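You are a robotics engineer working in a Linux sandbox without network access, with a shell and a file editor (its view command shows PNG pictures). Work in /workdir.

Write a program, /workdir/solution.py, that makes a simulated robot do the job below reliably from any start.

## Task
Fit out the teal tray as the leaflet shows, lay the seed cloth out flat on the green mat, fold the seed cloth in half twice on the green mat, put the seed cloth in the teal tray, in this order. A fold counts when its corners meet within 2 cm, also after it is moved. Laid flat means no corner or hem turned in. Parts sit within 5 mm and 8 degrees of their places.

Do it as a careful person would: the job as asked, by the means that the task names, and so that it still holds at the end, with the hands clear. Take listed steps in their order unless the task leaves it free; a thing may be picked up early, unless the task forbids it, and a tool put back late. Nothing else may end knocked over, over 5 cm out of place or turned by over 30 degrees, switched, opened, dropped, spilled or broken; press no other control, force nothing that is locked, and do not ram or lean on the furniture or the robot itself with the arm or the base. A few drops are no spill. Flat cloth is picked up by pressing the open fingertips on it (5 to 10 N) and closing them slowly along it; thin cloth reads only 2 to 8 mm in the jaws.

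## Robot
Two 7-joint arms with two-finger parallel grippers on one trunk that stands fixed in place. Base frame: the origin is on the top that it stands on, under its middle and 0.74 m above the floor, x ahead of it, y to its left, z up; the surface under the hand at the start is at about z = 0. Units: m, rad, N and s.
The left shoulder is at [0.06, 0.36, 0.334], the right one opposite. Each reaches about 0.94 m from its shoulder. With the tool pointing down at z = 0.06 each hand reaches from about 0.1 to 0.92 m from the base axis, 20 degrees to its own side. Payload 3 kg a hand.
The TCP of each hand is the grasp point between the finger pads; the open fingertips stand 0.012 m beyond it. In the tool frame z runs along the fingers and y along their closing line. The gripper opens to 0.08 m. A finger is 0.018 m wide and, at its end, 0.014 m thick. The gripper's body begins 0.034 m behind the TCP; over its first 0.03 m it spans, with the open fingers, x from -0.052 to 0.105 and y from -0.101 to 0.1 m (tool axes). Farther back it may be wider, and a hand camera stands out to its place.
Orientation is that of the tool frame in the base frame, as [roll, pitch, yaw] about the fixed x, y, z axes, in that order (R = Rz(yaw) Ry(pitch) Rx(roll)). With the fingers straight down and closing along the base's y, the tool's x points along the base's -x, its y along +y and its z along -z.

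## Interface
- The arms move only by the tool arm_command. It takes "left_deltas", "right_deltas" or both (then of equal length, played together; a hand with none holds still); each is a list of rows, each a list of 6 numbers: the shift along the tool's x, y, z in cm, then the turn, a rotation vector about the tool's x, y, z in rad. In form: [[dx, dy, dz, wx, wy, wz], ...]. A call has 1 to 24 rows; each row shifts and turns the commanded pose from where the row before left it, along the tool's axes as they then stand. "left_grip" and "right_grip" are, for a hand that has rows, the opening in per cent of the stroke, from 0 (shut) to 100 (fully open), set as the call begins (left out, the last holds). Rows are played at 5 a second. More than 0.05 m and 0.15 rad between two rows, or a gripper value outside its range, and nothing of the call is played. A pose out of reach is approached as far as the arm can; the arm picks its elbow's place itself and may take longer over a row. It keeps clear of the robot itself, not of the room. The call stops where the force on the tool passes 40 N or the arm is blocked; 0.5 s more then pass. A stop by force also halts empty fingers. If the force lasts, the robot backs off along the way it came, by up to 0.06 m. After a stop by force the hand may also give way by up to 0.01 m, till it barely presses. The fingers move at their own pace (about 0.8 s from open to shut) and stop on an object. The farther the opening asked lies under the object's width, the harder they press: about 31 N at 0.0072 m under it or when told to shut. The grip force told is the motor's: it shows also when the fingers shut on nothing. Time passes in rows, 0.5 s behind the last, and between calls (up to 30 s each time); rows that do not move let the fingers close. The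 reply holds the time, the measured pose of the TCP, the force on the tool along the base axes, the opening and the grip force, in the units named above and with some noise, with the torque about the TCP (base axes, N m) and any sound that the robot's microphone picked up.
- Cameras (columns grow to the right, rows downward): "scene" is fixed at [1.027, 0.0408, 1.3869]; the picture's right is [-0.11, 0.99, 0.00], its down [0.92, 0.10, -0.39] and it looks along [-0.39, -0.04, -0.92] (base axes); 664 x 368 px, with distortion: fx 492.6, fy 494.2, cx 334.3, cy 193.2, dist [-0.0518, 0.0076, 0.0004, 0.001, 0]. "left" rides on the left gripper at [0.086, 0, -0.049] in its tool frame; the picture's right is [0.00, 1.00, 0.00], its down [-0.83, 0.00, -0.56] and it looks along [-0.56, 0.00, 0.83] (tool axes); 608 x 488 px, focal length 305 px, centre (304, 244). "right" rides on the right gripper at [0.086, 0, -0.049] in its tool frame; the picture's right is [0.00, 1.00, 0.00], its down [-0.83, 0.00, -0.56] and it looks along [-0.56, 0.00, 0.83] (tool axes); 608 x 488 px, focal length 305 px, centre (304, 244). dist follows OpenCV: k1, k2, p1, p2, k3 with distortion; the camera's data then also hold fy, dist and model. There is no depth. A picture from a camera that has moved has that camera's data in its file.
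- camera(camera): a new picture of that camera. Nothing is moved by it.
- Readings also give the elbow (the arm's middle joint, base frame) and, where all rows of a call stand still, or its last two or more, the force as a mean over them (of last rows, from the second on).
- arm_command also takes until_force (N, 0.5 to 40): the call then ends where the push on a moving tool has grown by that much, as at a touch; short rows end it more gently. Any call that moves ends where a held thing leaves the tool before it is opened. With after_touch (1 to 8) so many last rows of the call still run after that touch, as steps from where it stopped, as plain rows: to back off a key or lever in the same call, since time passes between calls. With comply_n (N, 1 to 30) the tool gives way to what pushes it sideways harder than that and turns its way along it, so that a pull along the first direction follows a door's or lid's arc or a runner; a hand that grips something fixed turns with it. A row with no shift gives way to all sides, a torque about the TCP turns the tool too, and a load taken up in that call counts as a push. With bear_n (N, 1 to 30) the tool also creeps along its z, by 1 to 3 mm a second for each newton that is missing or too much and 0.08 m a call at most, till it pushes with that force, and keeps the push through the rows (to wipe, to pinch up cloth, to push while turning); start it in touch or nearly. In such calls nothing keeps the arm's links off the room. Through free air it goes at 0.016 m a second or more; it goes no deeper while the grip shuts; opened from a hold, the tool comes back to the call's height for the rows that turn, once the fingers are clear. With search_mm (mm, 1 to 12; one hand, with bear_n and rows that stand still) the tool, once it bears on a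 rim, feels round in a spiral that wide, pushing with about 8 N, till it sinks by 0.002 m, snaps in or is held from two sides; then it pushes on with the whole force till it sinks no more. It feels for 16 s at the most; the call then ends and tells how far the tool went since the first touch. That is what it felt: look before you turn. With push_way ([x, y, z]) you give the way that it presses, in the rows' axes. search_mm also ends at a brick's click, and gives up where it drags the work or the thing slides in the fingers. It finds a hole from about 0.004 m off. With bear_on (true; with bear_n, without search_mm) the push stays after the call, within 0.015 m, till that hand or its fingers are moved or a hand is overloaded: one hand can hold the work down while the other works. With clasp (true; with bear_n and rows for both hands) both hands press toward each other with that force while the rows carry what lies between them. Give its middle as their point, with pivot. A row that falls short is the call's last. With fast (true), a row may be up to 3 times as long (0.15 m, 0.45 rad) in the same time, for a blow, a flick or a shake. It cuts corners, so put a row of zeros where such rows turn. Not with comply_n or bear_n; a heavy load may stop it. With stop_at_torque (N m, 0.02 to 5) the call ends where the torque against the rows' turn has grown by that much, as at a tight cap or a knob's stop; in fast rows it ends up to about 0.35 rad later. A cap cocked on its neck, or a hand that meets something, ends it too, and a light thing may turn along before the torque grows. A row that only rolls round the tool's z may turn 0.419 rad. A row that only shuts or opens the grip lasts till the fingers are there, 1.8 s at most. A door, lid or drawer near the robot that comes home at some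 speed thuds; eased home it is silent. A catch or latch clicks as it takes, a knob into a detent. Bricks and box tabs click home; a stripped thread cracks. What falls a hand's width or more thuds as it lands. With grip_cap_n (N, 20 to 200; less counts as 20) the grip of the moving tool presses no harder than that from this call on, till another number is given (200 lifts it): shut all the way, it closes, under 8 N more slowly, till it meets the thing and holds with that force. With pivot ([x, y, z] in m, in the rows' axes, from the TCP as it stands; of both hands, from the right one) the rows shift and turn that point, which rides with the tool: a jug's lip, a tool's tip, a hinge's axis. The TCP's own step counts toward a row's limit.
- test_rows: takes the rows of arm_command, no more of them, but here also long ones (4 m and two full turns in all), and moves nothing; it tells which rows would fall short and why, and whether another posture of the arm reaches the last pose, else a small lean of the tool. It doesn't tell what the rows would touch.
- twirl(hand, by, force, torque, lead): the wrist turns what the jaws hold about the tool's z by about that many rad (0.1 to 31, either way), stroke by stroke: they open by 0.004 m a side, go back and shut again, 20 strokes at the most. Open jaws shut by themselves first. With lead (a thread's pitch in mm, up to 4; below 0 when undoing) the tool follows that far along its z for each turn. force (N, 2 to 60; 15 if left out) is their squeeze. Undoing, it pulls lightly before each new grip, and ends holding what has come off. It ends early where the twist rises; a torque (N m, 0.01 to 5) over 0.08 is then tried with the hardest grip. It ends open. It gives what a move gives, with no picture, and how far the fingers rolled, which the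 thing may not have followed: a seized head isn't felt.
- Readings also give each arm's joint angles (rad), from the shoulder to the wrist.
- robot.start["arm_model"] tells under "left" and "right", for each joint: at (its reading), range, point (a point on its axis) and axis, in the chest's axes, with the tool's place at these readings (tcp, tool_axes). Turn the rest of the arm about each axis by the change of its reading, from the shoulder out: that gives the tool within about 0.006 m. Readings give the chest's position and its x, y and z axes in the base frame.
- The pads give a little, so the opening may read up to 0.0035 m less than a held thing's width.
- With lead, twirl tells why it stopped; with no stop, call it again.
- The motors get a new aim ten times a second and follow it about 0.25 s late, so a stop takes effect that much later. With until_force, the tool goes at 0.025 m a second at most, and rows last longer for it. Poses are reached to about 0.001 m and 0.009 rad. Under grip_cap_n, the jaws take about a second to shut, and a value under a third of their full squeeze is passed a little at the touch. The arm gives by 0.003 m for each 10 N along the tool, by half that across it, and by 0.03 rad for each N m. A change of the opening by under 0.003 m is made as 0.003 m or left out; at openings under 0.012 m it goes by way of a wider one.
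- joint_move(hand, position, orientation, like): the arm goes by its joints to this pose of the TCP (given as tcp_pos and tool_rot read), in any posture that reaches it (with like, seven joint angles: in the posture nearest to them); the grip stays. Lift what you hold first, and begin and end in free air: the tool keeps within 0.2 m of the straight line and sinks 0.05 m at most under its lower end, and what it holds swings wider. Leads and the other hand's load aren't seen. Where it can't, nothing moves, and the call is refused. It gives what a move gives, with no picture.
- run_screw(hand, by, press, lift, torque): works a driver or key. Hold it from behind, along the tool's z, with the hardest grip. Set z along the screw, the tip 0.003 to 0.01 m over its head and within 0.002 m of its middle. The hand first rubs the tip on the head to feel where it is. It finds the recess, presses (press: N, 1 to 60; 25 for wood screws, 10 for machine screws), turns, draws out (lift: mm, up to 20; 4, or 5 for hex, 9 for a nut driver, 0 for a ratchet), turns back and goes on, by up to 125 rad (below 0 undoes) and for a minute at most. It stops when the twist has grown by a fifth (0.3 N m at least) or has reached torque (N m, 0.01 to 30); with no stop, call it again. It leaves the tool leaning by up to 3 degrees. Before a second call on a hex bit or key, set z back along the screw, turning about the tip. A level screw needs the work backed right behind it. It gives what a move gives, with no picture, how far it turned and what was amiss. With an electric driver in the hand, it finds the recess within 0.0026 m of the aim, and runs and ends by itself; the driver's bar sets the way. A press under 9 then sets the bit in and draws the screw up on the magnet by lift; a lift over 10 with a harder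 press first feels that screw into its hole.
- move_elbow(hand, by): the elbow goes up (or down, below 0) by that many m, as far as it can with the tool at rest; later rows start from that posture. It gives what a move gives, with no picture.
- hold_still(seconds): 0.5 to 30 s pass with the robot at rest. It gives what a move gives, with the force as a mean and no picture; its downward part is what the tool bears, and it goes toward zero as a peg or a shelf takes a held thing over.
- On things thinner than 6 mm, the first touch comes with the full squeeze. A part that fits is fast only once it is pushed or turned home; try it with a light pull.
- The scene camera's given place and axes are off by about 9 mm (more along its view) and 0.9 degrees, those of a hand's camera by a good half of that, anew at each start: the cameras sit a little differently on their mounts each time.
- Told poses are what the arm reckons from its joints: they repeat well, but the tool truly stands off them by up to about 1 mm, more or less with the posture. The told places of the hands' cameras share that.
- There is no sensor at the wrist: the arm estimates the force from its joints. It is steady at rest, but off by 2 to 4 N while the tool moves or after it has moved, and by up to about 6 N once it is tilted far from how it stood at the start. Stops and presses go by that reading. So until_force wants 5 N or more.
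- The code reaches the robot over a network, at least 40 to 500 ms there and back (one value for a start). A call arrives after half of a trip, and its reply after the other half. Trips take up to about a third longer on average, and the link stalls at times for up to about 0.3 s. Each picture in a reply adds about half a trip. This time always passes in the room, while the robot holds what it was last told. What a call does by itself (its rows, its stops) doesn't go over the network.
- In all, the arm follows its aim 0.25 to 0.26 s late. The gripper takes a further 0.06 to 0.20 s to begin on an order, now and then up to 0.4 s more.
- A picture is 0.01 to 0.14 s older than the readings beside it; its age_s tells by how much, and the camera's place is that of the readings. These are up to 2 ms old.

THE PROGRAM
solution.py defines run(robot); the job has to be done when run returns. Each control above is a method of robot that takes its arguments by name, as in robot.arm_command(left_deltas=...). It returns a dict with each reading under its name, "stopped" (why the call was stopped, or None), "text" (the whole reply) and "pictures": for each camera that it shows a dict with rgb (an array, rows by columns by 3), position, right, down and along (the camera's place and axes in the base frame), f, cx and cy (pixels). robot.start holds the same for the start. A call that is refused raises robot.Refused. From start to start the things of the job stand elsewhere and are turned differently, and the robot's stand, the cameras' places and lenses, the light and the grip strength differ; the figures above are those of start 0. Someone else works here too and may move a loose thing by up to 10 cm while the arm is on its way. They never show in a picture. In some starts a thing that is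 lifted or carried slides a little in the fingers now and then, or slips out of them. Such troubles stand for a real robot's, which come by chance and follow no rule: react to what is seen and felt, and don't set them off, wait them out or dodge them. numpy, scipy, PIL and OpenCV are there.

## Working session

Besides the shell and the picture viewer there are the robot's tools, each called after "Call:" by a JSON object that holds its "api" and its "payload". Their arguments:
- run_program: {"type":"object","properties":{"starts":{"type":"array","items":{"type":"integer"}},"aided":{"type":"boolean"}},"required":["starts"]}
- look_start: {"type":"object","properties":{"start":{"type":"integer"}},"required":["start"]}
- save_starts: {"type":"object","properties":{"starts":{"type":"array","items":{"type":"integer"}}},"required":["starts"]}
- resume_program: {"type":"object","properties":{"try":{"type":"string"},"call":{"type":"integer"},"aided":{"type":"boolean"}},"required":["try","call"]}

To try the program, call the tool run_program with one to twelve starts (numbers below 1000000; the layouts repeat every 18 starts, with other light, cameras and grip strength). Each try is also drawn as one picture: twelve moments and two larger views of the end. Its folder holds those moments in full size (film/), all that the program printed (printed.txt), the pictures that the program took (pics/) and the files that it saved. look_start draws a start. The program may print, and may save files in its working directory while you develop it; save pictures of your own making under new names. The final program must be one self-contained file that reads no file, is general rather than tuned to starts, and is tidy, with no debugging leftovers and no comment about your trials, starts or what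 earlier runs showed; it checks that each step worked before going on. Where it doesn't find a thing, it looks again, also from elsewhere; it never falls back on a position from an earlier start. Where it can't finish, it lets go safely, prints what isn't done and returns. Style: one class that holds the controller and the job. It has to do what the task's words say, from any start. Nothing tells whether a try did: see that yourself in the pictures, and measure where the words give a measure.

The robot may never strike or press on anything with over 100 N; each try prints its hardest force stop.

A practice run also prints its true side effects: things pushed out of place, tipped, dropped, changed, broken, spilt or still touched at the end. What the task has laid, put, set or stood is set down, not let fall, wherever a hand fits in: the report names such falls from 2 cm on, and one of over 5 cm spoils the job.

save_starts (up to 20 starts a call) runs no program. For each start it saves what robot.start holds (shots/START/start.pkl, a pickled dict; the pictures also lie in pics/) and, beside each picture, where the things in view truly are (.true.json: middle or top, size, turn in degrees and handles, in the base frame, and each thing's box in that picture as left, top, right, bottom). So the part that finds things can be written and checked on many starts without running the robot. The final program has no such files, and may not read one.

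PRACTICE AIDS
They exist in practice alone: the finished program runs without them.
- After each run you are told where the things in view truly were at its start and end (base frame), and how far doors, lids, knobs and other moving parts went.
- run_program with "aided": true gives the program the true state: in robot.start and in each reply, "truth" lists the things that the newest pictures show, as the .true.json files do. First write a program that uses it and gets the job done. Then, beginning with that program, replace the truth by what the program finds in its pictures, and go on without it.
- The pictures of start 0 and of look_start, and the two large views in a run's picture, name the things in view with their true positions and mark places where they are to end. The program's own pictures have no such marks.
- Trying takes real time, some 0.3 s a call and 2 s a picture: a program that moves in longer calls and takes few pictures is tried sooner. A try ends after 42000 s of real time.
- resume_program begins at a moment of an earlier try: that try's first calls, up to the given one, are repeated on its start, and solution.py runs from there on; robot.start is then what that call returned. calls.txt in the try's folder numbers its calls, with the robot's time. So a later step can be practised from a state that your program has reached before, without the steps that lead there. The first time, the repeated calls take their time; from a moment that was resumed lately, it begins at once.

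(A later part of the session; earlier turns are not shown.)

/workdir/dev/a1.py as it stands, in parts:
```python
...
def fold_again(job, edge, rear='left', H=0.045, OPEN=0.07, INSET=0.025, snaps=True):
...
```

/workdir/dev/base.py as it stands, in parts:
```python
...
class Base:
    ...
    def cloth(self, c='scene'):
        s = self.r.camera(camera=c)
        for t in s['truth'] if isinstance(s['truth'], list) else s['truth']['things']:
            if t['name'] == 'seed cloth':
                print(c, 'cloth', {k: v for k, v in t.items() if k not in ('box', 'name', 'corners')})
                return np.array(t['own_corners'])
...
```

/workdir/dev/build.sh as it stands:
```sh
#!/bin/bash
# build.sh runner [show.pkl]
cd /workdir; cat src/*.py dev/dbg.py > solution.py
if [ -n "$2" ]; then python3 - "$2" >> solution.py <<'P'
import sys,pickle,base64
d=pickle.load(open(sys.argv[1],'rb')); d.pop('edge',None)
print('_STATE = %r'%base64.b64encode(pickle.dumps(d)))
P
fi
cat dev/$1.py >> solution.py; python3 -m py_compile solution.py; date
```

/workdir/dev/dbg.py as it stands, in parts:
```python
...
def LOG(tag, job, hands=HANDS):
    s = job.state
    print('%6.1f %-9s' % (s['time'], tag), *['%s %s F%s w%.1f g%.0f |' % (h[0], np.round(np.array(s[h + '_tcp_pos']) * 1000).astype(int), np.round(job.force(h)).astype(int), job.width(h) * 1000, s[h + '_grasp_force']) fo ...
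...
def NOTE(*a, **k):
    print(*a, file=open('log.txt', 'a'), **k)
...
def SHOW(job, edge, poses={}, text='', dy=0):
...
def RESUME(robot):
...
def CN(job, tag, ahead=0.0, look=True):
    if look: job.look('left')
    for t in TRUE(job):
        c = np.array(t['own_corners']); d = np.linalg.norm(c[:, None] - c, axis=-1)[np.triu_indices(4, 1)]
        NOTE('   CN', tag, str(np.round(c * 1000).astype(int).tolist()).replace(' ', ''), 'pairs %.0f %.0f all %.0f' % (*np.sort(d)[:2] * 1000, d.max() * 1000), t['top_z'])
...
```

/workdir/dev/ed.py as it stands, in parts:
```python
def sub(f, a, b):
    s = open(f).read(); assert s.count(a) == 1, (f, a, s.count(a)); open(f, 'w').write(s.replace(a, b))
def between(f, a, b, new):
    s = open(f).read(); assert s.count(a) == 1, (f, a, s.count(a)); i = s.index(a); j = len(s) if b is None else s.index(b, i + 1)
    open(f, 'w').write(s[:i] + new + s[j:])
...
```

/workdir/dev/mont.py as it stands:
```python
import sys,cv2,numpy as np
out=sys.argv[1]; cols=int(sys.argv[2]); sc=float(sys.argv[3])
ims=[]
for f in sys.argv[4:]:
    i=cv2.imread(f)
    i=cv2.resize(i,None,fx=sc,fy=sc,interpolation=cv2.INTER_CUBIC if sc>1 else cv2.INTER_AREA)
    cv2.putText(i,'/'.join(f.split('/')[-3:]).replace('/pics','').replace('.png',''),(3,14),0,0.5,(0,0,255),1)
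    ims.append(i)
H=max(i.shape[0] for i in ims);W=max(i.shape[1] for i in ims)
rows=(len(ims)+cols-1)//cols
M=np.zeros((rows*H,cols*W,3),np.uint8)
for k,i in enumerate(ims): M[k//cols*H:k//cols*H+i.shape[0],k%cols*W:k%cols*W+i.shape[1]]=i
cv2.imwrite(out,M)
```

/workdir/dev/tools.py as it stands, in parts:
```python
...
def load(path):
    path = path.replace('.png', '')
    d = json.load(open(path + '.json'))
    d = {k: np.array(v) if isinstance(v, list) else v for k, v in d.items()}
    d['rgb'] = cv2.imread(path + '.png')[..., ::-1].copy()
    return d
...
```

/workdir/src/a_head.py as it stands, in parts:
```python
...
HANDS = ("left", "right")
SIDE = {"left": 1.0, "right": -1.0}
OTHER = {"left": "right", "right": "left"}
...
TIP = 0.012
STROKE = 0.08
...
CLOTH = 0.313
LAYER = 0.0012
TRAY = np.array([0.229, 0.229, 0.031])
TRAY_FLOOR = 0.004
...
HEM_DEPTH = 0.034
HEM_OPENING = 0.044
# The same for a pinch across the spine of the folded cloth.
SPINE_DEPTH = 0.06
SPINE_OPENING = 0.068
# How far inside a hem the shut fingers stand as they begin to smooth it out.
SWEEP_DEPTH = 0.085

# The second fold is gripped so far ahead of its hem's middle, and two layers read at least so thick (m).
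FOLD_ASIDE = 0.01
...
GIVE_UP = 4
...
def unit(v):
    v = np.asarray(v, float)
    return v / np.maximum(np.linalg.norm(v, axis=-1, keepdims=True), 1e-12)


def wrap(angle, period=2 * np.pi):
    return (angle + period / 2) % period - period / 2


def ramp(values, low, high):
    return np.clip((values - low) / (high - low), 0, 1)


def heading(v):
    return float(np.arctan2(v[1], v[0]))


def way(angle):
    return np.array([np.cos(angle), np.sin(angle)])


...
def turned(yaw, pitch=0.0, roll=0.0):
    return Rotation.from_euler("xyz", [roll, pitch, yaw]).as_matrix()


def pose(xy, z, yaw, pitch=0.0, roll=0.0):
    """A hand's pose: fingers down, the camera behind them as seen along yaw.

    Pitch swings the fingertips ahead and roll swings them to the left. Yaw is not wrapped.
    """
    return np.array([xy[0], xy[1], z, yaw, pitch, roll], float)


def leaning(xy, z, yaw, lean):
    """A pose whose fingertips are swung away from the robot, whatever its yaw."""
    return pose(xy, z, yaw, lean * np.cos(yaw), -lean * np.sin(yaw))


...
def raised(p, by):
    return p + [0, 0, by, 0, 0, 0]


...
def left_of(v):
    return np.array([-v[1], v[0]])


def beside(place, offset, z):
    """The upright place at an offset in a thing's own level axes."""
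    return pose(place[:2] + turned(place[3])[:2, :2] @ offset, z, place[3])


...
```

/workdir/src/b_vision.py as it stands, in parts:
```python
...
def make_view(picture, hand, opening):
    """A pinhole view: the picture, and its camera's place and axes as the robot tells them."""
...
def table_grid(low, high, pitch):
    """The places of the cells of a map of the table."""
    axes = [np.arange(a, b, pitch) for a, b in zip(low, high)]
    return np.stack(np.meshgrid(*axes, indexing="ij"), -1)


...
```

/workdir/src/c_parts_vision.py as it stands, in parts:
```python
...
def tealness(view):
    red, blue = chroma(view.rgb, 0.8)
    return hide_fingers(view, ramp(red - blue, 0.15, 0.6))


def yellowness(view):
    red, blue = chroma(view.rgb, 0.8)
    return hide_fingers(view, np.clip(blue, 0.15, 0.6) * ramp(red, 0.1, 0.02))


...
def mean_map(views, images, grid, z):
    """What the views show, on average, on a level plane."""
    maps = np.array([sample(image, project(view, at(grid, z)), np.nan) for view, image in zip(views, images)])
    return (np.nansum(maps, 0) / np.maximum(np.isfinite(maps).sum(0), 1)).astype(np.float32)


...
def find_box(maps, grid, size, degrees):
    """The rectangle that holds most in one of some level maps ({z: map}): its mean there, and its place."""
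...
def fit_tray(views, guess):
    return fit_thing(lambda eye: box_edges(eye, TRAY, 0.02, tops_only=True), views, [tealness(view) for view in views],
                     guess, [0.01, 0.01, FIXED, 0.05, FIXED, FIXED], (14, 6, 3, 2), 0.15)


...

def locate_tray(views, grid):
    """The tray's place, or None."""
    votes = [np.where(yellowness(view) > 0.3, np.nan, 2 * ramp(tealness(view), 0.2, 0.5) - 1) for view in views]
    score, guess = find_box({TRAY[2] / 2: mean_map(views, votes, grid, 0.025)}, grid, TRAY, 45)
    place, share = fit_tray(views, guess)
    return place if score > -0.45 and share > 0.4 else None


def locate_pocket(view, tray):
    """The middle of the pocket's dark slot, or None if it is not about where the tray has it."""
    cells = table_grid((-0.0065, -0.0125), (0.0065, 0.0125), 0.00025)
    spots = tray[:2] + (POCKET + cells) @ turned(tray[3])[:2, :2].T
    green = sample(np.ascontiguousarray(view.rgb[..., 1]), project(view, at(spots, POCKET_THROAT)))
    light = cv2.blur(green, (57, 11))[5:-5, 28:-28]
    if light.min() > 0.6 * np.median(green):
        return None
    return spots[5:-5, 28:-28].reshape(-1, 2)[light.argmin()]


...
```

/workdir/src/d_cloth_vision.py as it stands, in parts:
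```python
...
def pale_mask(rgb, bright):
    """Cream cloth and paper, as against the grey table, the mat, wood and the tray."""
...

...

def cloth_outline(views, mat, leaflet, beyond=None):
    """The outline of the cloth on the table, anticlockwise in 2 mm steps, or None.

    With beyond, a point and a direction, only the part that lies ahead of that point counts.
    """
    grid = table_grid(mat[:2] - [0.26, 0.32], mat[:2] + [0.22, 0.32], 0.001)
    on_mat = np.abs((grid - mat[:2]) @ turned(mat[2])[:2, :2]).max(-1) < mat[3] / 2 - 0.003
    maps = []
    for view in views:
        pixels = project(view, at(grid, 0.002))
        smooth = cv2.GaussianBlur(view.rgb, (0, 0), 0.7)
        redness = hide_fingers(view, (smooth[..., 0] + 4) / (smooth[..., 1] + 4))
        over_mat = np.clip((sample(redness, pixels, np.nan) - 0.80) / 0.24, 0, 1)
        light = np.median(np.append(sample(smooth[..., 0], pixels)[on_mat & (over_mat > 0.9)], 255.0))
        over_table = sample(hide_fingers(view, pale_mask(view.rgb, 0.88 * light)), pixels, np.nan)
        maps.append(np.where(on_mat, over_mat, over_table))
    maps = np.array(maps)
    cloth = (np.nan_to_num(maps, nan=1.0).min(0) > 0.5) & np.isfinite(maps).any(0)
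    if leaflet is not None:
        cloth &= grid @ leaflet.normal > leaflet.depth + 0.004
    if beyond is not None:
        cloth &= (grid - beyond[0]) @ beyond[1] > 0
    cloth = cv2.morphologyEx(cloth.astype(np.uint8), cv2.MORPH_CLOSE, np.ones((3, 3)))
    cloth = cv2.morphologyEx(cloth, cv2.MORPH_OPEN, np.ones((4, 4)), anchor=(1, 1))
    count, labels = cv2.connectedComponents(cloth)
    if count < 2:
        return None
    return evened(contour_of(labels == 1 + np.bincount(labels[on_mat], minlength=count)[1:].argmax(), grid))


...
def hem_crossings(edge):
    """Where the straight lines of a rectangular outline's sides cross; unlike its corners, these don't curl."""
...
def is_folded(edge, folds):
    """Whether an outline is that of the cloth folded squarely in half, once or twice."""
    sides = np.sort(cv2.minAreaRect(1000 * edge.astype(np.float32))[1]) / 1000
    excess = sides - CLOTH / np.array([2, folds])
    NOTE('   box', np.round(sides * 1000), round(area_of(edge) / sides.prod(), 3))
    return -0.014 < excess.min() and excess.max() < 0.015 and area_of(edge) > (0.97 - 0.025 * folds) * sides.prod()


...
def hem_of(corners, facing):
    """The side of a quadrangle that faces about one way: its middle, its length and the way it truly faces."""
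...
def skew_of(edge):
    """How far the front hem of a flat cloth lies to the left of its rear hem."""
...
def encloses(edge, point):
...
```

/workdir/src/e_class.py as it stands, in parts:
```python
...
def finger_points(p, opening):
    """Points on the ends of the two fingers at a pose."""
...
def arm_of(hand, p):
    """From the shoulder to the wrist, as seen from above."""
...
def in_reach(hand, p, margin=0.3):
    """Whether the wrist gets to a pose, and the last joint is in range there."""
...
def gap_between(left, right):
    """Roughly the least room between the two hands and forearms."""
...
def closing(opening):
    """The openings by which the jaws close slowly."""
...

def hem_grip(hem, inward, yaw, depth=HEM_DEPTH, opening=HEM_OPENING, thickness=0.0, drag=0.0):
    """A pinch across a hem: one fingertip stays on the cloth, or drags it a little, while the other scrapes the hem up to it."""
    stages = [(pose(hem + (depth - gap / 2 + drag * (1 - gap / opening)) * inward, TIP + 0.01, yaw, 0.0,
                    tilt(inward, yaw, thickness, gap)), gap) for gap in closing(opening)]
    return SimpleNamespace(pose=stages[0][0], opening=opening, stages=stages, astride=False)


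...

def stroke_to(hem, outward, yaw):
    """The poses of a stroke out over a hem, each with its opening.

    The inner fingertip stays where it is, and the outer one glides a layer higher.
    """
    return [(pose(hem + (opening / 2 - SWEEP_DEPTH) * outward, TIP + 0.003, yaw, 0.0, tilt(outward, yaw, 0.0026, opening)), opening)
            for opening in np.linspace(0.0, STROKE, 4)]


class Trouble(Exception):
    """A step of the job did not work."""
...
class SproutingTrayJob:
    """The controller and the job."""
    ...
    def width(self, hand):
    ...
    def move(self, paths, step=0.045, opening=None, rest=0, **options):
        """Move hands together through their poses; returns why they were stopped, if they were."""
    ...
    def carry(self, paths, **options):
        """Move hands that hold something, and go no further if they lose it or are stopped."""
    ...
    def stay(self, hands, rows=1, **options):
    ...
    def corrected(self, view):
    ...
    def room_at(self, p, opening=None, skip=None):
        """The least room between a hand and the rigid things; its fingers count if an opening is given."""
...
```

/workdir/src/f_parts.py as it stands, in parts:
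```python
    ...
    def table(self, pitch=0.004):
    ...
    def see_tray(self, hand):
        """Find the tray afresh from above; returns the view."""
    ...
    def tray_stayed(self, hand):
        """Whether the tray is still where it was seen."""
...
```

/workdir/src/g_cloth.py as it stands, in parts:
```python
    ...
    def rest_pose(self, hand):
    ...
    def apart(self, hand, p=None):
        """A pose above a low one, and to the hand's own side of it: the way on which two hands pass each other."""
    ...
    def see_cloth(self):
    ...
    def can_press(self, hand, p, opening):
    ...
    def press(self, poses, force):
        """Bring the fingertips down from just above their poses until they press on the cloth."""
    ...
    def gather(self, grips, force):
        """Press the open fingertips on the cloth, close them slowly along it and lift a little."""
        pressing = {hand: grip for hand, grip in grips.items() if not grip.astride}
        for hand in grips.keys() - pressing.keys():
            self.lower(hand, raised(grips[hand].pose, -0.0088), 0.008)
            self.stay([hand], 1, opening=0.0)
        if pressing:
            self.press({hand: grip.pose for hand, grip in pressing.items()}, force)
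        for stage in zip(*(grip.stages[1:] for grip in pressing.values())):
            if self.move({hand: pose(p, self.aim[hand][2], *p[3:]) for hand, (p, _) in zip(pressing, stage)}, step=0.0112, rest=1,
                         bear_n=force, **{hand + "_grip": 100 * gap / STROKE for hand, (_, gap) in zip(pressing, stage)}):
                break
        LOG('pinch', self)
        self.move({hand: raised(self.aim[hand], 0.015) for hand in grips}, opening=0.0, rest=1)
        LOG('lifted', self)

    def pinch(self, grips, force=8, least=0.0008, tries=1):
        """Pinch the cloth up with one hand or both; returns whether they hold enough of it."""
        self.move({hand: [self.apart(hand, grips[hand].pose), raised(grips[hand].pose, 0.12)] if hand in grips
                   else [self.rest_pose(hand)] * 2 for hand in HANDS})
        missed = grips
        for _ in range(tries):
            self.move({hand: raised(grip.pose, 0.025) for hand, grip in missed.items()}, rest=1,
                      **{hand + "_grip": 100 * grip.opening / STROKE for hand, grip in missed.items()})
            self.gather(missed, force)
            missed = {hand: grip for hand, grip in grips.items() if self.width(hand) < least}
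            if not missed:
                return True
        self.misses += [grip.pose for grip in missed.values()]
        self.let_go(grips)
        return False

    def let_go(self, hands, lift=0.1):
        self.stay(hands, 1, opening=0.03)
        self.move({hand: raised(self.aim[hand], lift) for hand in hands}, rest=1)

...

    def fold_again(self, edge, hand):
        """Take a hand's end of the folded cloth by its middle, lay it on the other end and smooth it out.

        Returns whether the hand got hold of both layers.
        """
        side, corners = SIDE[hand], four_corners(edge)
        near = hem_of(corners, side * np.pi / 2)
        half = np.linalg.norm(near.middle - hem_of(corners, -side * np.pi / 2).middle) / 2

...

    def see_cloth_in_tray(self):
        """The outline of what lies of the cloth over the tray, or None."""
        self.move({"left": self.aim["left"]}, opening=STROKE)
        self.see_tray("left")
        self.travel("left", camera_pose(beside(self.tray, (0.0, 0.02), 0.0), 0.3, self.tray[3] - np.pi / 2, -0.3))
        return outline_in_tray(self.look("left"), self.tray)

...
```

```bash
cd /workdir && sed -n 1,125p src/f_parts.py
```

```text
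        self.leaflet = locate_leaflet([self.corrected(view) for view in views[2:4]], self.mat)

    def table(self, pitch=0.004):
        return table_grid((0.16, self.mat[1] - 0.64), (self.mat[0] + 0.27, self.mat[1] + 0.56), pitch)

    def seat(self, slot):
        return beside(self.tray, (0.0, slot), TRAY_FLOOR + LATH[2] / 2)

    def look_round(self, wider=0.0):
        """Find the tray, the board, the laths and the free part of the mat, from three sides."""
        self.rise(HANDS)
        views = []
        for x, aside, z, yaw, pitch in ((0.41, 0.38, 0.33, 0.4, -0.2), (0.5, 0.47, 0.33, 1.57, -0.15), (0.66, 0.25, 0.31, 2.8, -0.1)):
            self.move({hand: camera_pose((x, self.mat[1] + max(aside - wider, 0.25) * SIDE[hand]), z + wider / 2, -yaw * SIDE[hand], pitch)
                       for hand in HANDS}, opening=STROKE)
            views += [self.look(hand) for hand in HANDS]
            self.unwind()
        grid = self.table()
        allowed = np.ones(grid.shape[:2], np.float32)
        if self.leaflet is not None:
            allowed[(grid @ self.leaflet.normal < self.leaflet.depth) & (np.abs(grid[..., 1] - self.mat[1]) < 0.24)] = 0
        self.tray = locate_tray(views[0::2], grid)
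        self.board = locate_board(views[1::2], grid[:-15])
        self.laths = locate_laths(views, grid, allowed, [] if self.tray is None else [self.seat(slot) for slot in SLOTS])
        green = np.any([sample(mat_mask(view.rgb).astype(np.float32), project(view, at(grid, 0.0))) > 0.5 for view in views], 0)
        taken = (covered(grid - self.mat[:2], self.mat[2], np.full(2, self.mat[3] - 0.02), 0.004) > 0.5) & ~green
        self.clearance = 0.004 * cv2.distanceTransform((~taken).astype(np.uint8), cv2.DIST_L2, 3)
        PARTS(self)

    def see_tray(self, hand):
        """Find the tray afresh from above; returns the view."""
        for z in (0.27, 0.37, 0.3):
            self.travel(hand, camera_pose(beside(self.tray, (-0.06, 0.0), 0.0), z, self.tray[3], -0.25))
            view = self.look(hand)
            tray = locate_tray([view], self.table())
            if tray is not None:
                moved, self.tray = np.linalg.norm((tray - self.tray)[:2]), tray
                TRAYERR(self)
                if moved < 0.02:
                    return view
        raise Trouble("the tray was not found")

    def tray_stayed(self, hand):
        """Whether the tray is still where it was seen."""
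        tray, share = fit_tray([self.look(hand)], self.tray)
        NOTE('   stayed', np.round((tray - self.tray)[[0, 1, 3]] * 1000, 1), round(share, 2))
        ahead, aside = (tray - self.tray)[:2] @ turned(self.tray[3])[:2, :2]
        return share > 0.3 and abs(ahead) < 0.01 and abs(aside) < 0.004

    # ------------------------------------------------------------ moving rigid things

    def rise(self, hands):
        low = {hand: raised(self.aim[hand], SAFE_HEIGHT - self.aim[hand][2]) for hand in hands
               if self.aim[hand][2] < SAFE_HEIGHT - 0.03}
        if low:
            self.move(low, step=0.03)

    def travel(self, hand, goal):
        """Take one hand to a pose by a way that is clear of the table's things, and park the other."""
        other, start = OTHER[hand], self.aim[hand]
        holding = self.width(hand) < STROKE - 0.01 and self.state[hand + "_grasp_force"] > 5
        self.rise([other])
        parked = pose((0.5, self.mat[1] + SIDE[other] * 0.53 + 0.03), 0.38, -0.3 * SIDE[other])
        if np.linalg.norm(self.aim[other] - parked) > 0.02:
            self.move({other: parked})
        ends = [raised(p, max(SAFE_HEIGHT - p[2], 0.0)) for p in (start, goal)]
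        path = [ends[0], *(shifted(p, (max(0.46 - p[0], 0.0), 0.0)) for p in ends), ends[1], goal]
        if np.linalg.norm((goal - start)[:2]) < 0.12 and min(start[2], goal[2]) > 0.1:
            path = [goal]
        path = [p for p, before in zip(path, [start] + path) if np.linalg.norm(p - before) > 1e-4] or [goal]
        (self.carry if holding else self.move)({hand: path}, step=0.035, rest=1)
        if np.linalg.norm(self.aim[hand] - goal) > 0.004:
            self.move({hand: raised(self.aim[hand], max(0.2 - self.aim[hand][2], 0.0))})
            self.unwind()
            self.move({hand: [ends[1], goal]}, step=0.025, rest=1)
        if np.linalg.norm(self.aim[hand] - goal) > 0.004:
            raise Trouble("the " + hand + " hand could not get to its place")

    def lower(self, hand, goal, clear):
        """Bring a hand down to a pose, feeling its way over the last stretch; returns by how much it fell short."""
        if self.aim[hand][2] > goal[2] + clear + 0.002 and self.move({hand: raised(goal, clear)}, step=0.02):
            return clear
        for _ in range(4):
            before = self.measured(hand)[2]
            self.move({hand: goal}, step=0.004, until_force=7)
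            if self.measured(hand)[2] - goal[2] < 0.006 or before - self.measured(hand)[2] < 0.003:
                break
        LOG('lowered', self, [hand])
        return self.measured(hand)[2] - goal[2]

    def release(self, hand, opening):
        self.stay([hand], 1, opening=opening)
        self.move({hand: shifted(raised(self.aim[hand], 0.06), -0.06 * tool_axes(self.aim[hand])[:2, 2])}, step=0.02)

    # ------------------------------------------------------------ the laths

    def lath_grips(self, hand, lath, offsets):
        """The ways in which a hand can take a lath, the best first; an offset puts its middle ahead of the fingers."""
        grips, boxes = [], self.boxes(lath)
        jaws = ((0.046, 0.0), (0.039, 0.0), (0.032, 0.0), (0.036, 0.005), (0.036, -0.005))
        for turns, offset, (opening, aside) in product(range(-2, 3), offsets, jaws):
            place = pose(lath, lath[2], lath[3] + turns * np.pi, lath[4] * (-1) ** turns)
            p = bringing(pose((offset, aside), 0.0, 0.0), place)
            if not in_reach(hand, p):
                continue
            tips = finger_points(p, opening)
            floor = max([0.001] + [size[2] for box, size in boxes if beyond_box(tips, box, size).min() < 0.0025])
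            depth = min(p[2] - floor - 0.0015, 0.003)
            bite = depth + (0.006 if abs(lath[5]) < 0.25 else 0.003 if abs(lath[5]) < 1.0 else 0.009)
            p[2] += TIP - depth
            missed = sum(np.linalg.norm((miss - p)[:2]) < 0.012 for miss in self.misses)
            if self.room_at(p, skip=lath) > 0.008 and self.room_at(raised(p, 0.1), STROKE) > 0.008 and bite > -0.001:
                worth = 100 * bite + 10 * opening - 20 * abs(aside) - 2 * abs(offset) - 0.05 * abs(p[3] + SIDE[hand] * 0.9) - 0.4 * missed
                grips.append(SimpleNamespace(pose=p, opening=opening, bite=bite, worth=worth,
                                             held=pose((offset, 0.0), depth - TIP, 0.0)))
        return sorted(grips, key=lambda grip: -grip.worth)

    def seating_grips(self, lath):
        """The grips with which the left hand can put a lath straight into the tray."""
        grips = self.lath_grips("left", lath, (0.04,)) if abs(lath[5]) < 0.3 and abs(lath[4]) < 0.04 else []
        return [grip for grip in grips if grip.bite > 0.007 and np.linalg.norm(grip.pose[:2] - shoulder("left")) < 0.75]

    def take_lath(self, hand, lath, grip):
        """Take a lath, after a last look at it from just above."""
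        self.move({hand: self.aim[hand]}, opening=STROKE)
```

```bash
cd /workdir && cat dev/ed.py && cp -r src dev/old/src_074 && cat > /tmp/e1.py <<'E'
import sys; sys.path.insert(0,'dev')
from ed import *
sub(A,'''LAYER = 0.0012
''','')
between(A,'# The same for a pinch across the spine','# How far inside a hem the shut','''# The opening with which the folded cloth is taken, and what four layers read at least in the jaws.
WIDE_OPENING = 0.07
FOUR_LAYERS = 0.0033
''')
between(A,'# The second fold is gripped','STEPS =','')
between(E_,'def hem_grip(','def stroke_to(','''def hem_grip(hem, inward, yaw):
    """A pinch across a hem: one fingertip stays on the cloth while the other scrapes the hem up to it."""
    stages = [(pose(hem + (HEM_DEPTH - gap / 2) * inward, TIP + 0.01, yaw), gap) for gap in closing(HEM_OPENING)]
    return SimpleNamespace(pose=stages[0][0], opening=HEM_OPENING, stages=stages, astride=False)


def plain_grip(point, yaw, edge=None, pitch=0.0, opening=HEM_OPENING, height=0.0):
    """A pinch that gathers the cloth from both sides; it is astride where both fingertips stand beside the cloth."""
    p = pose(point, TIP + 0.01 + height, yaw, pitch)
    astride = edge is not None and not any(encloses(edge, tip) for tip in finger_points(p, opening + 0.006))
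    return SimpleNamespace(pose=p, opening=opening, stages=[(p, gap) for gap in closing(opening)], astride=astride)


''')
E
grep -n "^[A-Z]" dev/ed.py
```

```text
def sub(f, a, b):
    s = open(f).read(); assert s.count(a) == 1, (f, a, s.count(a)); open(f, 'w').write(s.replace(a, b))
def between(f, a, b, new):
    s = open(f).read(); assert s.count(a) == 1, (f, a, s.count(a)); i = s.index(a); j = len(s) if b is None else s.index(b, i + 1)
    open(f, 'w').write(s[:i] + new + s[j:])
A, B, C, D, E, F, G = ['/workdir/src/' + n + '.py' for n in ('a_head', 'b_vision', 'c_parts_vision', 'd_cloth_vision', 'e_class', 'f_parts', 'g_cloth')]
DBG = '/workdir/dev/dbg.py'
6:A, B, C, D, E, F, G = ['/workdir/src/' + n + '.py' for n in ('a_head', 'b_vision', 'c_parts_vision', 'd_cloth_vision', 'e_class', 'f_parts', 'g_cloth')]
7:DBG = '/workdir/dev/dbg.py'
```

```bash
cd /workdir && sed -i 's/E_/E/' /tmp/e1.py && sed -i 's/WIDEOPENING/WIDE_OPENING/' /tmp/e1.py && grep -n "OPENING =" /tmp/e1.py && echo "H = '/workdir/src/h_job.py'" >> dev/ed.py && python3 /tmp/e1.py && cat src/*.py > /tmp/s.py && cat > /tmp/t.py <<'E'
import sys; sys.path.insert(0,'/tmp')
from s import *
for yc in (-0.095,0.005,0.055):
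  for rear in HANDS:
    side=SIDE[rear]; front=OTHER[rear]; out=[]
    for pr,pf,roll in ((0.3,0.3,0),(0.35,0.35,0),(0.35,0.35,0.1),(0.45,0.35,0.0),(0.45,0.35,0.1)):
        P={rear:pose((0.468,yc),0.045,0,pr,-side*roll),front:pose((0.59,yc),0.015,side*np.pi,pf)}
        out.append(round(1000*gap_between(P['left'],P['right'])))
    o2=[]
    for pitch in (0.23,0.3,0.4):
        g=[]
        for k in np.linspace(0,1,9):
            turn=(1-k)*side*np.pi/2; mid=np.array([0.53+0.1*k,yc])
            P={h:pose(mid+SIDE[h]*0.061*way(turn+np.pi/2),0.17,turn-SIDE[h]*np.pi/2,pitch) for h in HANDS}
            g.append(gap_between(P['left'],P['right']))
        o2.append(round(1000*min(g)))
    P={rear:pose((0.468,yc),0.045,0,0.35),front:pose((0.59,yc),0.015,side*np.pi,0.35)}
    print(yc,rear,out,o2,[(in_reach(h,p),round(np.linalg.norm(arm_of(h,p)),3)) for h,p in P.items()])
E
python3 /tmp/t.py
```

```text
6:WIDE_OPENING = 0.07
-0.095 left [14, 25, 49, 43, 56] [9, 27, 46] [(np.True_, np.float64(0.548)), (np.True_, np.float64(0.686))]
-0.095 right [47, 51, 50, 57, 56] [31, 38, 48] [(np.True_, np.float64(0.404)), (np.True_, np.float64(0.779))]
0.005 left [42, 51, 50, 57, 56] [29, 38, 48] [(np.True_, np.float64(0.468)), (np.True_, np.float64(0.731))]
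0.005 right [40, 51, 50, 57, 56] [27, 38, 48] [(np.True_, np.float64(0.476)), (np.True_, np.float64(0.726))]
0.055 left [47, 51, 50, 57, 56] [31, 38, 48] [(np.True_, np.float64(0.431)), (np.True_, np.float64(0.757))]
0.055 right [25, 37, 50, 55, 56] [17, 35, 48] [(np.True_, np.float64(0.515)), (np.True_, np.float64(0.703))]
```

```bash
cd /workdir && cat > /tmp/e2.py <<'EOF'
import sys; sys.path.insert(0,'dev')
from ed import *
between(D,'def cloth_outline(','    grid = table_grid(mat[:2] - [0.26','''def cloth_outline(views, mat, leaflet):
    """The outline of the cloth on the table, anticlockwise in 2 mm steps, or None."""
''')
sub(D,'''    if beyond is not None:
        cloth &= (grid - beyond[0]) @ beyond[1] > 0
''','')
sub(G,'''            self.stay([hand], 1, opening=0.0)
        if pressing:''','''            for _, gap in grips[hand].stages[1:]:
                self.stay([hand], 1, opening=gap)
        if pressing:''')
between(G,'    def pinch(self','    def let_go(','''    def pinch(self, grips, least=0.0008, tries=1, helped=False):
        """Pinch the cloth up with one hand or both; returns whether they hold enough of it.

        A hand that has no grip to make is taken out of the way, unless it helps.
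        """
        paths = {} if helped else {hand: [self.rest_pose(hand)] * 2 for hand in HANDS}
        self.move(paths | {hand: [self.apart(hand, grip.pose), raised(grip.pose, 0.12)] for hand, grip in grips.items()})
        missed = grips
        for _ in range(tries):
            self.move({hand: raised(grip.pose, 0.025) for hand, grip in missed.items()}, rest=1,
                      **{hand + "_grip": 100 * grip.opening / STROKE for hand, grip in missed.items()})
            if any(np.linalg.norm((self.aim[hand] - grip.pose)[:2]) > 0.006 for hand, grip in missed.items()):
                NOTE('   NOT THERE')
                break
            self.gather(missed, 8)
            missed = {hand: grip for hand, grip in grips.items() if self.width(hand) < least}
            if not missed:
                return True
        self.misses += [grip.pose for grip in missed.values()]
        self.let_go(grips)
        return False

''')
between(G,'    def fold_again(self','    def see_cloth_in_tray','''    def fold_again(self, edge, rear):
        """Lift the folded cloth by the middles of its spine and of its open hems, turn it and draw it on to the mat.

        The rear hand raises the spine first. That arches both layers, so that the front hand gathers both.
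        Returns whether the hands got hold of it.
        """
        front, side = OTHER[rear], SIDE[rear]
        spine, hems = (hem_of(hem_crossings(edge), facing).middle for facing in (np.pi, 0.0))
        line = heading(hems - spine)
        grips = {rear: plain_grip(spine + 0.011 * way(line), line, pitch=0.3),
                 front: plain_grip(hems - 0.025 * way(line), line + side * np.pi, pitch=0.32, opening=WIDE_OPENING, height=0.004)}
        SHOW(self, edge, {h: g.pose for h, g in grips.items()}, 'fold')
        if not all(self.can_press(hand, grip.pose, grip.opening) for hand, grip in grips.items()):
            raise Trouble("the cloth lies out of reach for the second fold")
        if not self.pinch({rear: grips[rear]}, tries=3):
            return False
        self.carry({rear: pose(grips[rear].pose, 0.045, line, 0.42)}, step=0.015, rest=1)
        if not self.pinch({front: grips[front]}, FOUR_LAYERS, tries=3, helped=True):
            self.move({rear: grips[rear].pose}, step=0.015)
            self.let_go([rear])
            return False
        CN(self, 'pinched')
        span = np.linalg.norm((self.aim["left"] - self.aim["right"])[:2])
        middle, turn = grips[rear].pose[:2] + span / 2 * way(line), line + side * np.pi / 2
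        gathered = (WIDE_OPENING + 0.008 - HEM_OPENING) / 2

        def both(point, z, yaw, pitch, lean=0.0, lying=0.0):
            poses = {hand: leaning(point + SIDE[hand] * span / 2 * left_of(way(yaw)), z, yaw - SIDE[hand] * np.pi / 2, lean)
                     + [0, 0, 0, 0, pitch, 0] for hand in HANDS}
            poses[rear][:3] += gathered * np.array([-lying, 0.0, 1 - lying])
            return poses

        def through(*stops):
            return {hand: [both(*stop)[hand] for stop in stops] for hand in HANDS}

        def ahead(by):
            return self.mat[:2] + [by, 0.0]

        self.carry(through((middle, 0.1, turn, 0.4), (middle, 0.17, turn, 0.4)), step=0.015, rest=1)
        self.carry(through(*((middle + k * (ahead(0.12) - middle), 0.17, (1 - k) * turn, 0.4) for k in np.linspace(0, 1, 9)[1:])),
                   step=0.02, rest=3)
        CN(self, 'turned')
        self.carry(through((ahead(0.25), 0.17, 0.0, 0.2, 0.3), (ahead(0.25), 0.095, 0.0, 0.2, 0.3)), step=0.02, rest=2)
        self.carry(through((ahead(0.2), 0.065, 0.0, 0.2, 0.4, 0.3), (ahead(0.04), 0.035, 0.0, 0.2, 0.45, 0.8),
                           (ahead(-0.015), 0.028, 0.0, 0.2, 0.45, 1.0)), step=0.015)
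        LOG('laid', self); CN(self, 'laid')
        self.let_go(HANDS)
        return True

    def fold(self, edge):
        """Fold the flat cloth twice; returns its closed corner, where its middle now is.

        A cloth that is out of square has its lower layer standing out at one end after the first fold.
        The choice of the rear hand brings that end to lie on top.
        """
        rear = "right" if skew_of(edge) > 0 else "left"
        NOTE('   skew %.1f' % (1000 * skew_of(edge)), rear)
        for folds, make in ((1, self.fold_once), (2, lambda half: self.fold_again(half, rear))):
            for _ in range(GIVE_UP):
                made = make(edge)
                edge = self.see_cloth()
                CN(self, 'FOLDED' if made else 'MISSED', 0, False)
                if made:
                    break
            if not is_folded(edge, folds):
                SHOW(self, edge, {}, 'BAD')
                raise Trouble("a fold did not come out square")
        SHOW(self, edge, {}, 'stack')
        return max(hem_crossings(edge), key=lambda corner: corner @ [-1.0, SIDE[rear]])

    # ------------------------------------------------------------ putting the cloth in the tray

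    def turn_stack(self, middle, by, goal):
        """Press on the middle of the folded cloth, turn it on the mat and slide it to a goal."""
        start = pose(middle, TIP + 0.016, -(np.pi + by) / 2)
        self.move({"right": self.rest_pose("right")})
        self.move({"left": [raised(start, 0.12), raised(start, 0.025)]}, opening=STROKE, rest=1)
        self.press({"left": start}, 6)
        self.move({"left": pose(goal, self.aim["left"][2], start[3] + by)}, step=0.008, bear_n=6, rest=1)
        LOG('turned', self, ['left'])
        self.move({"left": raised(self.aim["left"], 0.1)})
        CN(self, 'rotated')

    def take_stack(self, corner):
        """Take the folded cloth by its closed corner, having turned that towards the tray."""
        for _ in range(GIVE_UP + 1):
            edge = self.see_cloth()
            corners = hem_crossings(edge)
            corner = corners[np.linalg.norm(corners - corner, axis=1).argmin()]
            inward = corners.mean(0) - corner
            askew = wrap(-np.pi / 4 - heading(inward))
            grip = plain_grip(corner + 0.02 * unit(inward), heading(inward), edge, opening=WIDE_OPENING)
            SHOW(self, edge, {'left': grip.pose}, 'take')
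            if not -0.5 < askew < 1.0 or self.room_at(grip.pose, grip.opening) < 0.005:
                goal = self.mat[:2] + [0.035, 0.0]
                self.turn_stack(corners.mean(0), askew, goal)
                corner = goal - np.linalg.norm(inward) * way(-np.pi / 4)
            elif self.pinch({"left": grip}, 0.002):
                return
        raise Trouble("the folded cloth could not be picked up")

    def stow(self, corner):
        """Draw the folded cloth over the rim and into the tray, its closed corner first."""
        def in_tray(x, y, z, yaw):
            return beside(self.tray, (x, y), z) + [0, 0, 0, yaw, 0, 0]

        for _ in range(GIVE_UP):
            self.see_tray("left")
            self.take_stack(corner)
            CN(self, 'taken')
            self.carry({"left": [raised(self.aim["left"], 0.01), in_tray(0.06, -0.16, 0.065, -1.5)]}, step=0.015, rest=1)
            if self.tray_stayed("left"):
                break
            corner = self.aim["left"][:2]
            self.let_go(["left"])
        else:
            raise Trouble("the tray would not stay in its place")
        CN(self, 'near', 0, False)
        self.carry({"left": [in_tray(0.09, -0.05, 0.07, -1.6), in_tray(0.03, -0.012, 0.07, -0.9), in_tray(-0.052, 0.066, 0.07, -0.78)]},
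                   step=0.015, rest=1)
        LOG('stowed', self, ['left']); CN(self, 'stowed')
        self.let_go(["left"])
        edge = self.see_cloth_in_tray()
        CN(self, 'END', 0, False); self._views = self._views[-1:] * 2; SHOW(self, edge, {}, 'end', 0.25)
        if edge is None or np.abs((edge - self.tray[:2]) @ turned(self.tray[3])[:2, :2]).max() > TRAY[0] / 2 - 0.008:
            raise Trouble("the cloth does not lie within the tray")
        NOTE('   in tray', is_folded(edge, 2), np.round(1000 * (hem_crossings(edge) - self.tray[:2]) @ turned(self.tray[3])[:2, :2]).tolist())

''')
sub(D,'excess.max() < 0.015 and','excess.max() < 0.005 + 0.013 * folds and')
EOF
python3 /tmp/e2.py && python3 --version && ls runs/055_start0/pics | tail -8 && ls runs/055_start0 runs/074*/pics | tr '\n' ' ' | cut -c1-900; grep -n "def make_view" -A22 src/b_vision.py; grep -n "def hide_fingers" -A8 src/b_vision.py
```

```text
Python 3.13.15
455_left.json
455_left.png
460_left.json
460_left.png
462_left.json
462_left.png
464_left.json
464_left.png
runs/055_start0: calls.txt corner_01.pkl corner_01.png film film.png log.txt pics printed.txt show_01.pkl show_01.png show_02.pkl show_02.png show_03.pkl show_03.png show_04.pkl show_04.png show_05.pkl show_05.png show_06.pkl show_06.png show_07.pkl show_07.png show_08.pkl show_08.png show_09.pkl show_09.png snap_01.png snap_02.png snap_03.png solution.py  runs/074_start9/pics: 490_left.json 490_left.png 491_right.json 491_right.png 498_left.json 498_left.png 509_left.json 509_left.png 511_scene.json 511_scene.png 513_scene.json 513_scene.png 515_left.json 515_left.png 518_left.json 518_left.png 520_scene.json 520_scene.png 
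3:def make_view(picture, hand, opening):
4-    """A pinhole view: the picture, and its camera's place and axes as the robot tells them."""
5-    rgb = np.asarray(picture["rgb"], np.float32)
6-    f, cx, cy = picture["f"], picture["cx"], picture["cy"]
7-    if picture.get("dist") is not None:
8-        lens = np.array([[f, 0, cx], [0, picture.get("fy", f), cy], [0, 0, 1.0]])
9-        ideal = np.array([[f, 0, cx], [0, f, cy], [0, 0, 1.0]])
10-        rgb = cv2.undistort(rgb, lens, np.asarray(picture["dist"], float), None, ideal)
11-    axes = Rotation.from_matrix(np.column_stack([picture[k] for k in ("right", "down", "along")]))
12-    return SimpleNamespace(hand=hand, opening=opening, rgb=rgb, place=np.asarray(picture["position"], float),
13-                           axes=axes.as_matrix(), f=f, centre=np.array([cx, cy], float))
14-
15-
16-def remounted(view, offset):
17-    """The view with its camera shifted and turned in its own axes."""
18-    return SimpleNamespace(**{**vars(view), "place": view.place + view.axes @ offset[:3],
19-                              "axes": view.axes @ Rotation.from_rotvec(offset[3:]).as_matrix()})
20-
21-
22-def seen_from_hand(view, p):
23-    """The view in the upright axes of a hand at a pose."""
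24-    axes = tool_axes(p) @ FLIP
25-    return SimpleNamespace(**{**vars(view), "place": (view.place - p[:3]) @ axes, "axes": axes.T @ view.axes})
123:def hide_fingers(view, image):
124-    return np.where(finger_mask(view), np.nan, image).astype(np.float32)
125-
126-
127-# ---------------------------------------------------------------- the mat and the cameras' mounts
128-
129-def locate_mat(views):
130-    """The mat's middle, turn and size, roughly, or None."""
131-    grid = table_grid((0.15, -0.6), (0.9, 0.6), 0.003)
```

```bash
cd /workdir && cat > /tmp/e3.py <<'EOF'
import sys; sys.path.insert(0,'dev')
from ed import *
sub(G,'''        self.move(paths | {hand: [self.apart(hand, grip.pose), raised(grip.pose, 0.12)] for hand, grip in grips.items()})
''','''        paths.update({hand: [self.apart(hand, grip.pose), raised(grip.pose, 0.12)] for hand, grip in grips.items()})
        self.move(paths)
''')
between(C,'def locate_tray(','def locate_pocket','''def locate_tray(views, grid):
    """The tray's place, or None. Laths and cloth may lie in it, and count neither for nor against it."""
    votes = [np.where((yellowness(view) > 0.3) | pale_mask(view.rgb, 240), np.nan, 2 * ramp(tealness(view), 0.2, 0.5) - 1)
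             for view in views]
    score, guess = find_box({TRAY[2] / 2: mean_map(views, votes, grid, 0.025)}, grid, TRAY, 45)
    place, share = fit_tray(views, guess)
    NOTE('   locate_tray %.2f %.2f' % (score, share), np.round(guess[:4], 3), np.round(place[:4], 3))
    return place if score > -0.45 and share > 0.4 else None


''')
EOF
python3 /tmp/e3.py && cat src/*.py > /tmp/s.py && echo "NOTE=print" >> /tmp/s.py && grep -l "tray was not found" runs/055*/printed.txt; cat > /tmp/t.py <<'E'
import sys,json,pickle,glob; sys.path.insert(0,'/tmp')
from s import *
for st in sys.argv[1:]:
    d=pickle.load(open(sorted(glob.glob(st+'/show_*.pkl'))[-1],'rb'))
    job=SproutingTrayJob.__new__(SproutingTrayJob); vars(job).update(d)
    print(st, np.round(job.tray[:4],3))
    for f in sorted(glob.glob(st+'/pics/*_left.png'))[-3:]:
        j=json.load(open(f[:-3]+'json')); j['rgb']=cv2.imread(f)[...,::-1]
        v=job.corrected(make_view(j,'left',0.08))
        locate_tray([v],job.table())
E
python3 /tmp/t.py runs/055_start0; python3 dev/mont.py v/a.png 3 0.6 runs/055_start0/pics/46[024]_left.png
```

```text
runs/055_start0/printed.txt
runs/055_start10/printed.txt
runs/055_start12/printed.txt
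runs/055_start17/printed.txt
runs/055_start4/printed.txt
runs/055_start5/printed.txt
runs/055_start7/printed.txt
runs/055_start0 [0.519 0.325 0.015 0.062]
   locate_tray 0.27 0.78 [0.52  0.325 0.016 0.052] [0.519 0.325 0.015 0.062]
   locate_tray 0.26 0.88 [0.52  0.325 0.016 0.052] [0.518 0.326 0.015 0.063]
   locate_tray 0.28 0.83 [0.52  0.325 0.016 0.052] [0.519 0.326 0.015 0.063]
```

View /workdir/v/a.png

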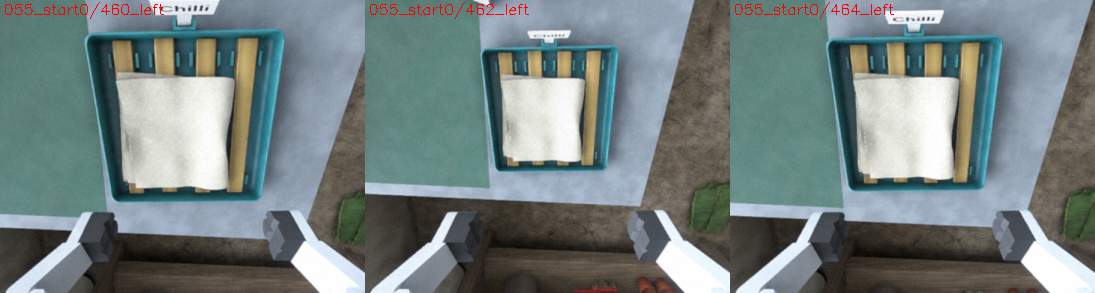

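```bash
cd /workdir && python3 /tmp/t.py runs/055_start{10,12,17,4,5,7} | cut -c1-24 | tr '\n' ' '; sed -i "/NOTE('   locate_tray/d" src/c_parts_vision.py; dev/build.sh r_cloth; grep -n -B1 -A3 "FLAT" runs/055_start9/log.txt | cut -c1-160; grep -h "skew" runs/055*/log.txt | tr '\n' ' '
```

```text
runs/055_start10 [ 0.539    locate_tray 0.28 0.96    locate_tray 0.29 0.97    locate_tray 0.27 0.96 runs/055_start12 [ 0.542    locate_tray 0.27 0.95    locate_tray 0.25 0.95    locate_tray 0.28 0.96 runs/055_start17 [ 0.528    locate_tray 0.25 0.96    locate_tray 0.23 0.97    locate_tray 0.26 0.96 runs/055_start4 [0.527 0    locate_tray 0.22 0.93    locate_tray 0.20 0.93    locate_tray 0.23 0.93 runs/055_start5 [ 0.515     locate_tray 0.27 0.79    locate_tray 0.25 0.95    locate_tray 0.24 0.67 runs/055_start7 [ 0.514     locate_tray 0.14 0.96    locate_tray 0.15 0.97    locate_tray 0.21 0.96 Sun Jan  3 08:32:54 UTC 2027
160-   corners [[378, -146, 8], [386, 164, 18], [688, 175, 7], [690, -139, 1]] sides [312. 310. 302. 314.] 0.96 0.018
161:show 7 FLAT area 0.99 open 0.96
162-   shape [306. 307. 308. 312.] [ 89. 103.  91. 102.] [0. 2. 0. 0.]
163-   corners [[378, -146, 8], [386, 164, 18], [688, 175, 7], [690, -139, 1]] sides [312. 310. 302. 314.] 0.96 0.018
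164-show 8 fold area 0.99 open 0.96
```

```bash
cd /workdir && cat > dev/a1.py <<'E'

def run(robot):
    job = RESUME(robot)
    try:
        rear = 'right'
        job.fold_again(job.see_cloth(), rear)
        edge = job.see_cloth(); CN(job, 'FOLDED', 0, False); is_folded(edge, 2)
        job.stow(max(hem_crossings(edge), key=lambda corner: corner @ [-1.0, SIDE[rear]]))
    except Trouble as e:
        NOTE('TROUBLE', e)
E
dev/build.sh a1 runs/055_start9/show_09.pkl
```

```text
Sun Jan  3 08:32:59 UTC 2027
```

Call:
{"api": "resume_program", "payload": {"try": "055_start9", "call": 395, "aided": true}}

```text
start 9: the program ran to its end; ended at 820 s after 98 calls; force stops 0; side effects: none; picture: runs/075_start9/film.png
truly, at the start (base frame, m): teal tray middle [0.514, 0.329, 0.016], turned 95.0 degrees; bamboo lath middle [0.581, -0.47, 0.011], turned -138.0 degrees; bamboo lath middle [0.539, -0.342, 0.022], turned 90.0 degrees; bamboo lath middle [0.539, -0.288, 0.022], turned 90.0 degrees; bamboo lath middle [0.509, -0.213, 0.016], turned 76.0 degrees; white seed label middle [0.37, -0.286, 0.049], turned 90.0 degrees; seed cloth middle [0.452, -0.017, 0.021], its own corners [[0.558, -0.043, 0.018], [0.473, -0.025, 0.001], [0.359, -0.014, 0.001], [0.484, -0.042, 0.034]], 17% lying open; green mat top [0.51, 0.005, 0.0], turned 90.0 degrees; teal tray top [0.521, 0.33, 0.016], turned 95.0 degrees; parts board middle [0.509, -0.315, 0.014], turned 90.0 degrees; leaflet middle [0.163, -0.013, 0.133], turned 91.0 degrees
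truly, at the end (base frame, m): teal tray middle [0.514, 0.329, 0.016], turned 95.0 degrees; bamboo lath middle [0.528, 0.253, 0.01], turned -85.0 degrees; bamboo lath middle [0.524, 0.304, 0.01], turned 95.0 degrees; bamboo lath middle [0.518, 0.356, 0.01], turned 95.0 degrees; bamboo lath middle [0.511, 0.407, 0.01], turned 96.0 degrees; white seed label middle [0.399, 0.318, 0.053], turned 94.0 degrees; seed cloth middle [0.52, 0.336, 0.02], its own corners [[0.592, 0.254, 0.024], [0.585, 0.253, 0.019], [0.589, 0.253, 0.017], [0.596, 0.27, 0.019]], 25% lying open; green mat top [0.51, 0.005, 0.0], turned 90.0 degrees; teal tray top [0.521, 0.33, 0.016], turned 95.0 degrees; parts board middle [0.509, -0.315, 0.014], turned 90.0 degrees
```

```bash
cd /workdir; d=runs/075_start9; grep -v -E '^   (corners|shape|unwind)|^show' $d/log.txt | sed 's/, /,/g' | cut -c1-150; python3 dev/mont.py v/a.png 5 0.55 $d/show_*.png
```

```text
 675.0 pressed   l [461 384 300] F[0 0 1] w80.0 g0 | r [472   4  15] F[1 0 6] w44.1 g0 |  rt12
 682.2 pinch     l [461 384 300] F[0 0 1] w80.0 g0 | r [470   4  15] F[ 1  2 10] w3.2 g41 |  rt32
 683.2 lifted    l [461 384 300] F[0 0 1] w80.0 g0 | r [470   3  26] F[2 2 0] w3.2 g41 |  rt36
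 692.3 pressed   l [591   2  17] F[-1  2  5] w69.9 g0 | r [470   4  45] F[0 1 0] w3.2 g41 |  rt62
 703.5 pinch     l [593   3  17] F[-3  3 10] w4.1 g41 | r [470   4  45] F[0 1 0] w3.2 g41 |  rt99
 704.5 lifted    l [591   4  28] F[ 0  0 -1] w4.1 g41 | r [470   4  45] F[0 1 0] w3.2 g41 |  rt103
   CN pinched [[615,-117,6],[616,123,1],[616,127,7],[619,-103,3]] pairs 7 15 all 244 0.054
   CN turned [[635,80,27],[627,71,29],[600,80,35],[636,74,47]] pairs 12 20 all 38 0.193
 720.1 laid      l [496  65  28] F[0 0 2] w4.1 g41 | r [478 -58  27] F[ 1  0 -1] w3.2 g41 |  rt181
   CN laid [[621,92,7],[621,83,2],[618,88,1],[604,96,2]] pairs 6 8 all 21 0.044
   CN FOLDED [[622,92,7],[621,83,2],[619,88,1],[605,96,2]] pairs 5 8 all 21 0.017
   box [166. 168.] 0.947
   tray [520.9 330.4] 5.3 ([0.521,0.33,0.016],95.0)
 753.9 pressed   l [542   9  23] F[ 0 -1  2] w79.8 g0 | r [ 461 -374  300] F[1 1 0] w80.0 g0 |  rt213
 757.3 turned    l [546   4  16] F[0 0 6] w79.8 g0 |  rt224
   CN rotated [[660,-13,7],[652,-18,2],[654,-14,1],[653,1,3]] pairs 5 9 all 19 0.016
 772.4 pressed   l [547   4  21] F[-1  0  1] w79.8 g0 | r [ 460 -374  300] F[ 1  2 -1] w80.0 g0 |  rt240
 774.1 turned    l [545   5  16] F[0 0 3] w79.8 g0 |  rt246
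   CN rotated [[653,-38,7],[644,-41,2],[647,-37,1],[649,-24,3]] pairs 5 9 all 18 0.015
 786.9 lowered   l [463  39  13] F[0 0 1] w69.6 g0 |  rt259
 797.5 pinch     l [463  39  14] F[0 1 2] w2.9 g41 | r [ 460 -375  300] F[ 2  2 -2] w80.0 g0 |  rt286
 798.5 lifted    l [463  39  29] F[0 0 0] w2.9 g41 | r [ 460 -375  300] F[ 2  2 -2] w80.0 g0 |  rt290
   CN taken [[645,-36,6],[636,-39,2],[639,-35,1],[641,-21,3]] pairs 5 8 all 19 0.044
   stayed [ 2.  -1.8 -4.3] 0.93
   CN near [[586,-4,7],[580,3,3],[585,1,1],[599,4,3]] pairs 6 8 all 19 0.081
 807.7 stowed    l [465 391  71] F[0 0 1] w2.9 g41 |  rt328
   CN stowed [[592,254,23],[585,253,19],[589,253,17],[597,270,19]] pairs 4 7 all 21 0.086
   tray [520.7 330.5] 5.4 ([0.521,0.33,0.016],95.0)
   CN END [[592,254,24],[585,253,19],[589,253,17],[596,270,19]] pairs 4 8 all 20 0.036
   box [163. 165.] 0.945
   in tray True [[-67.0,96.0],[-93.0,-55.0],[69.0,-88.0],[87.0,75.0]]
```

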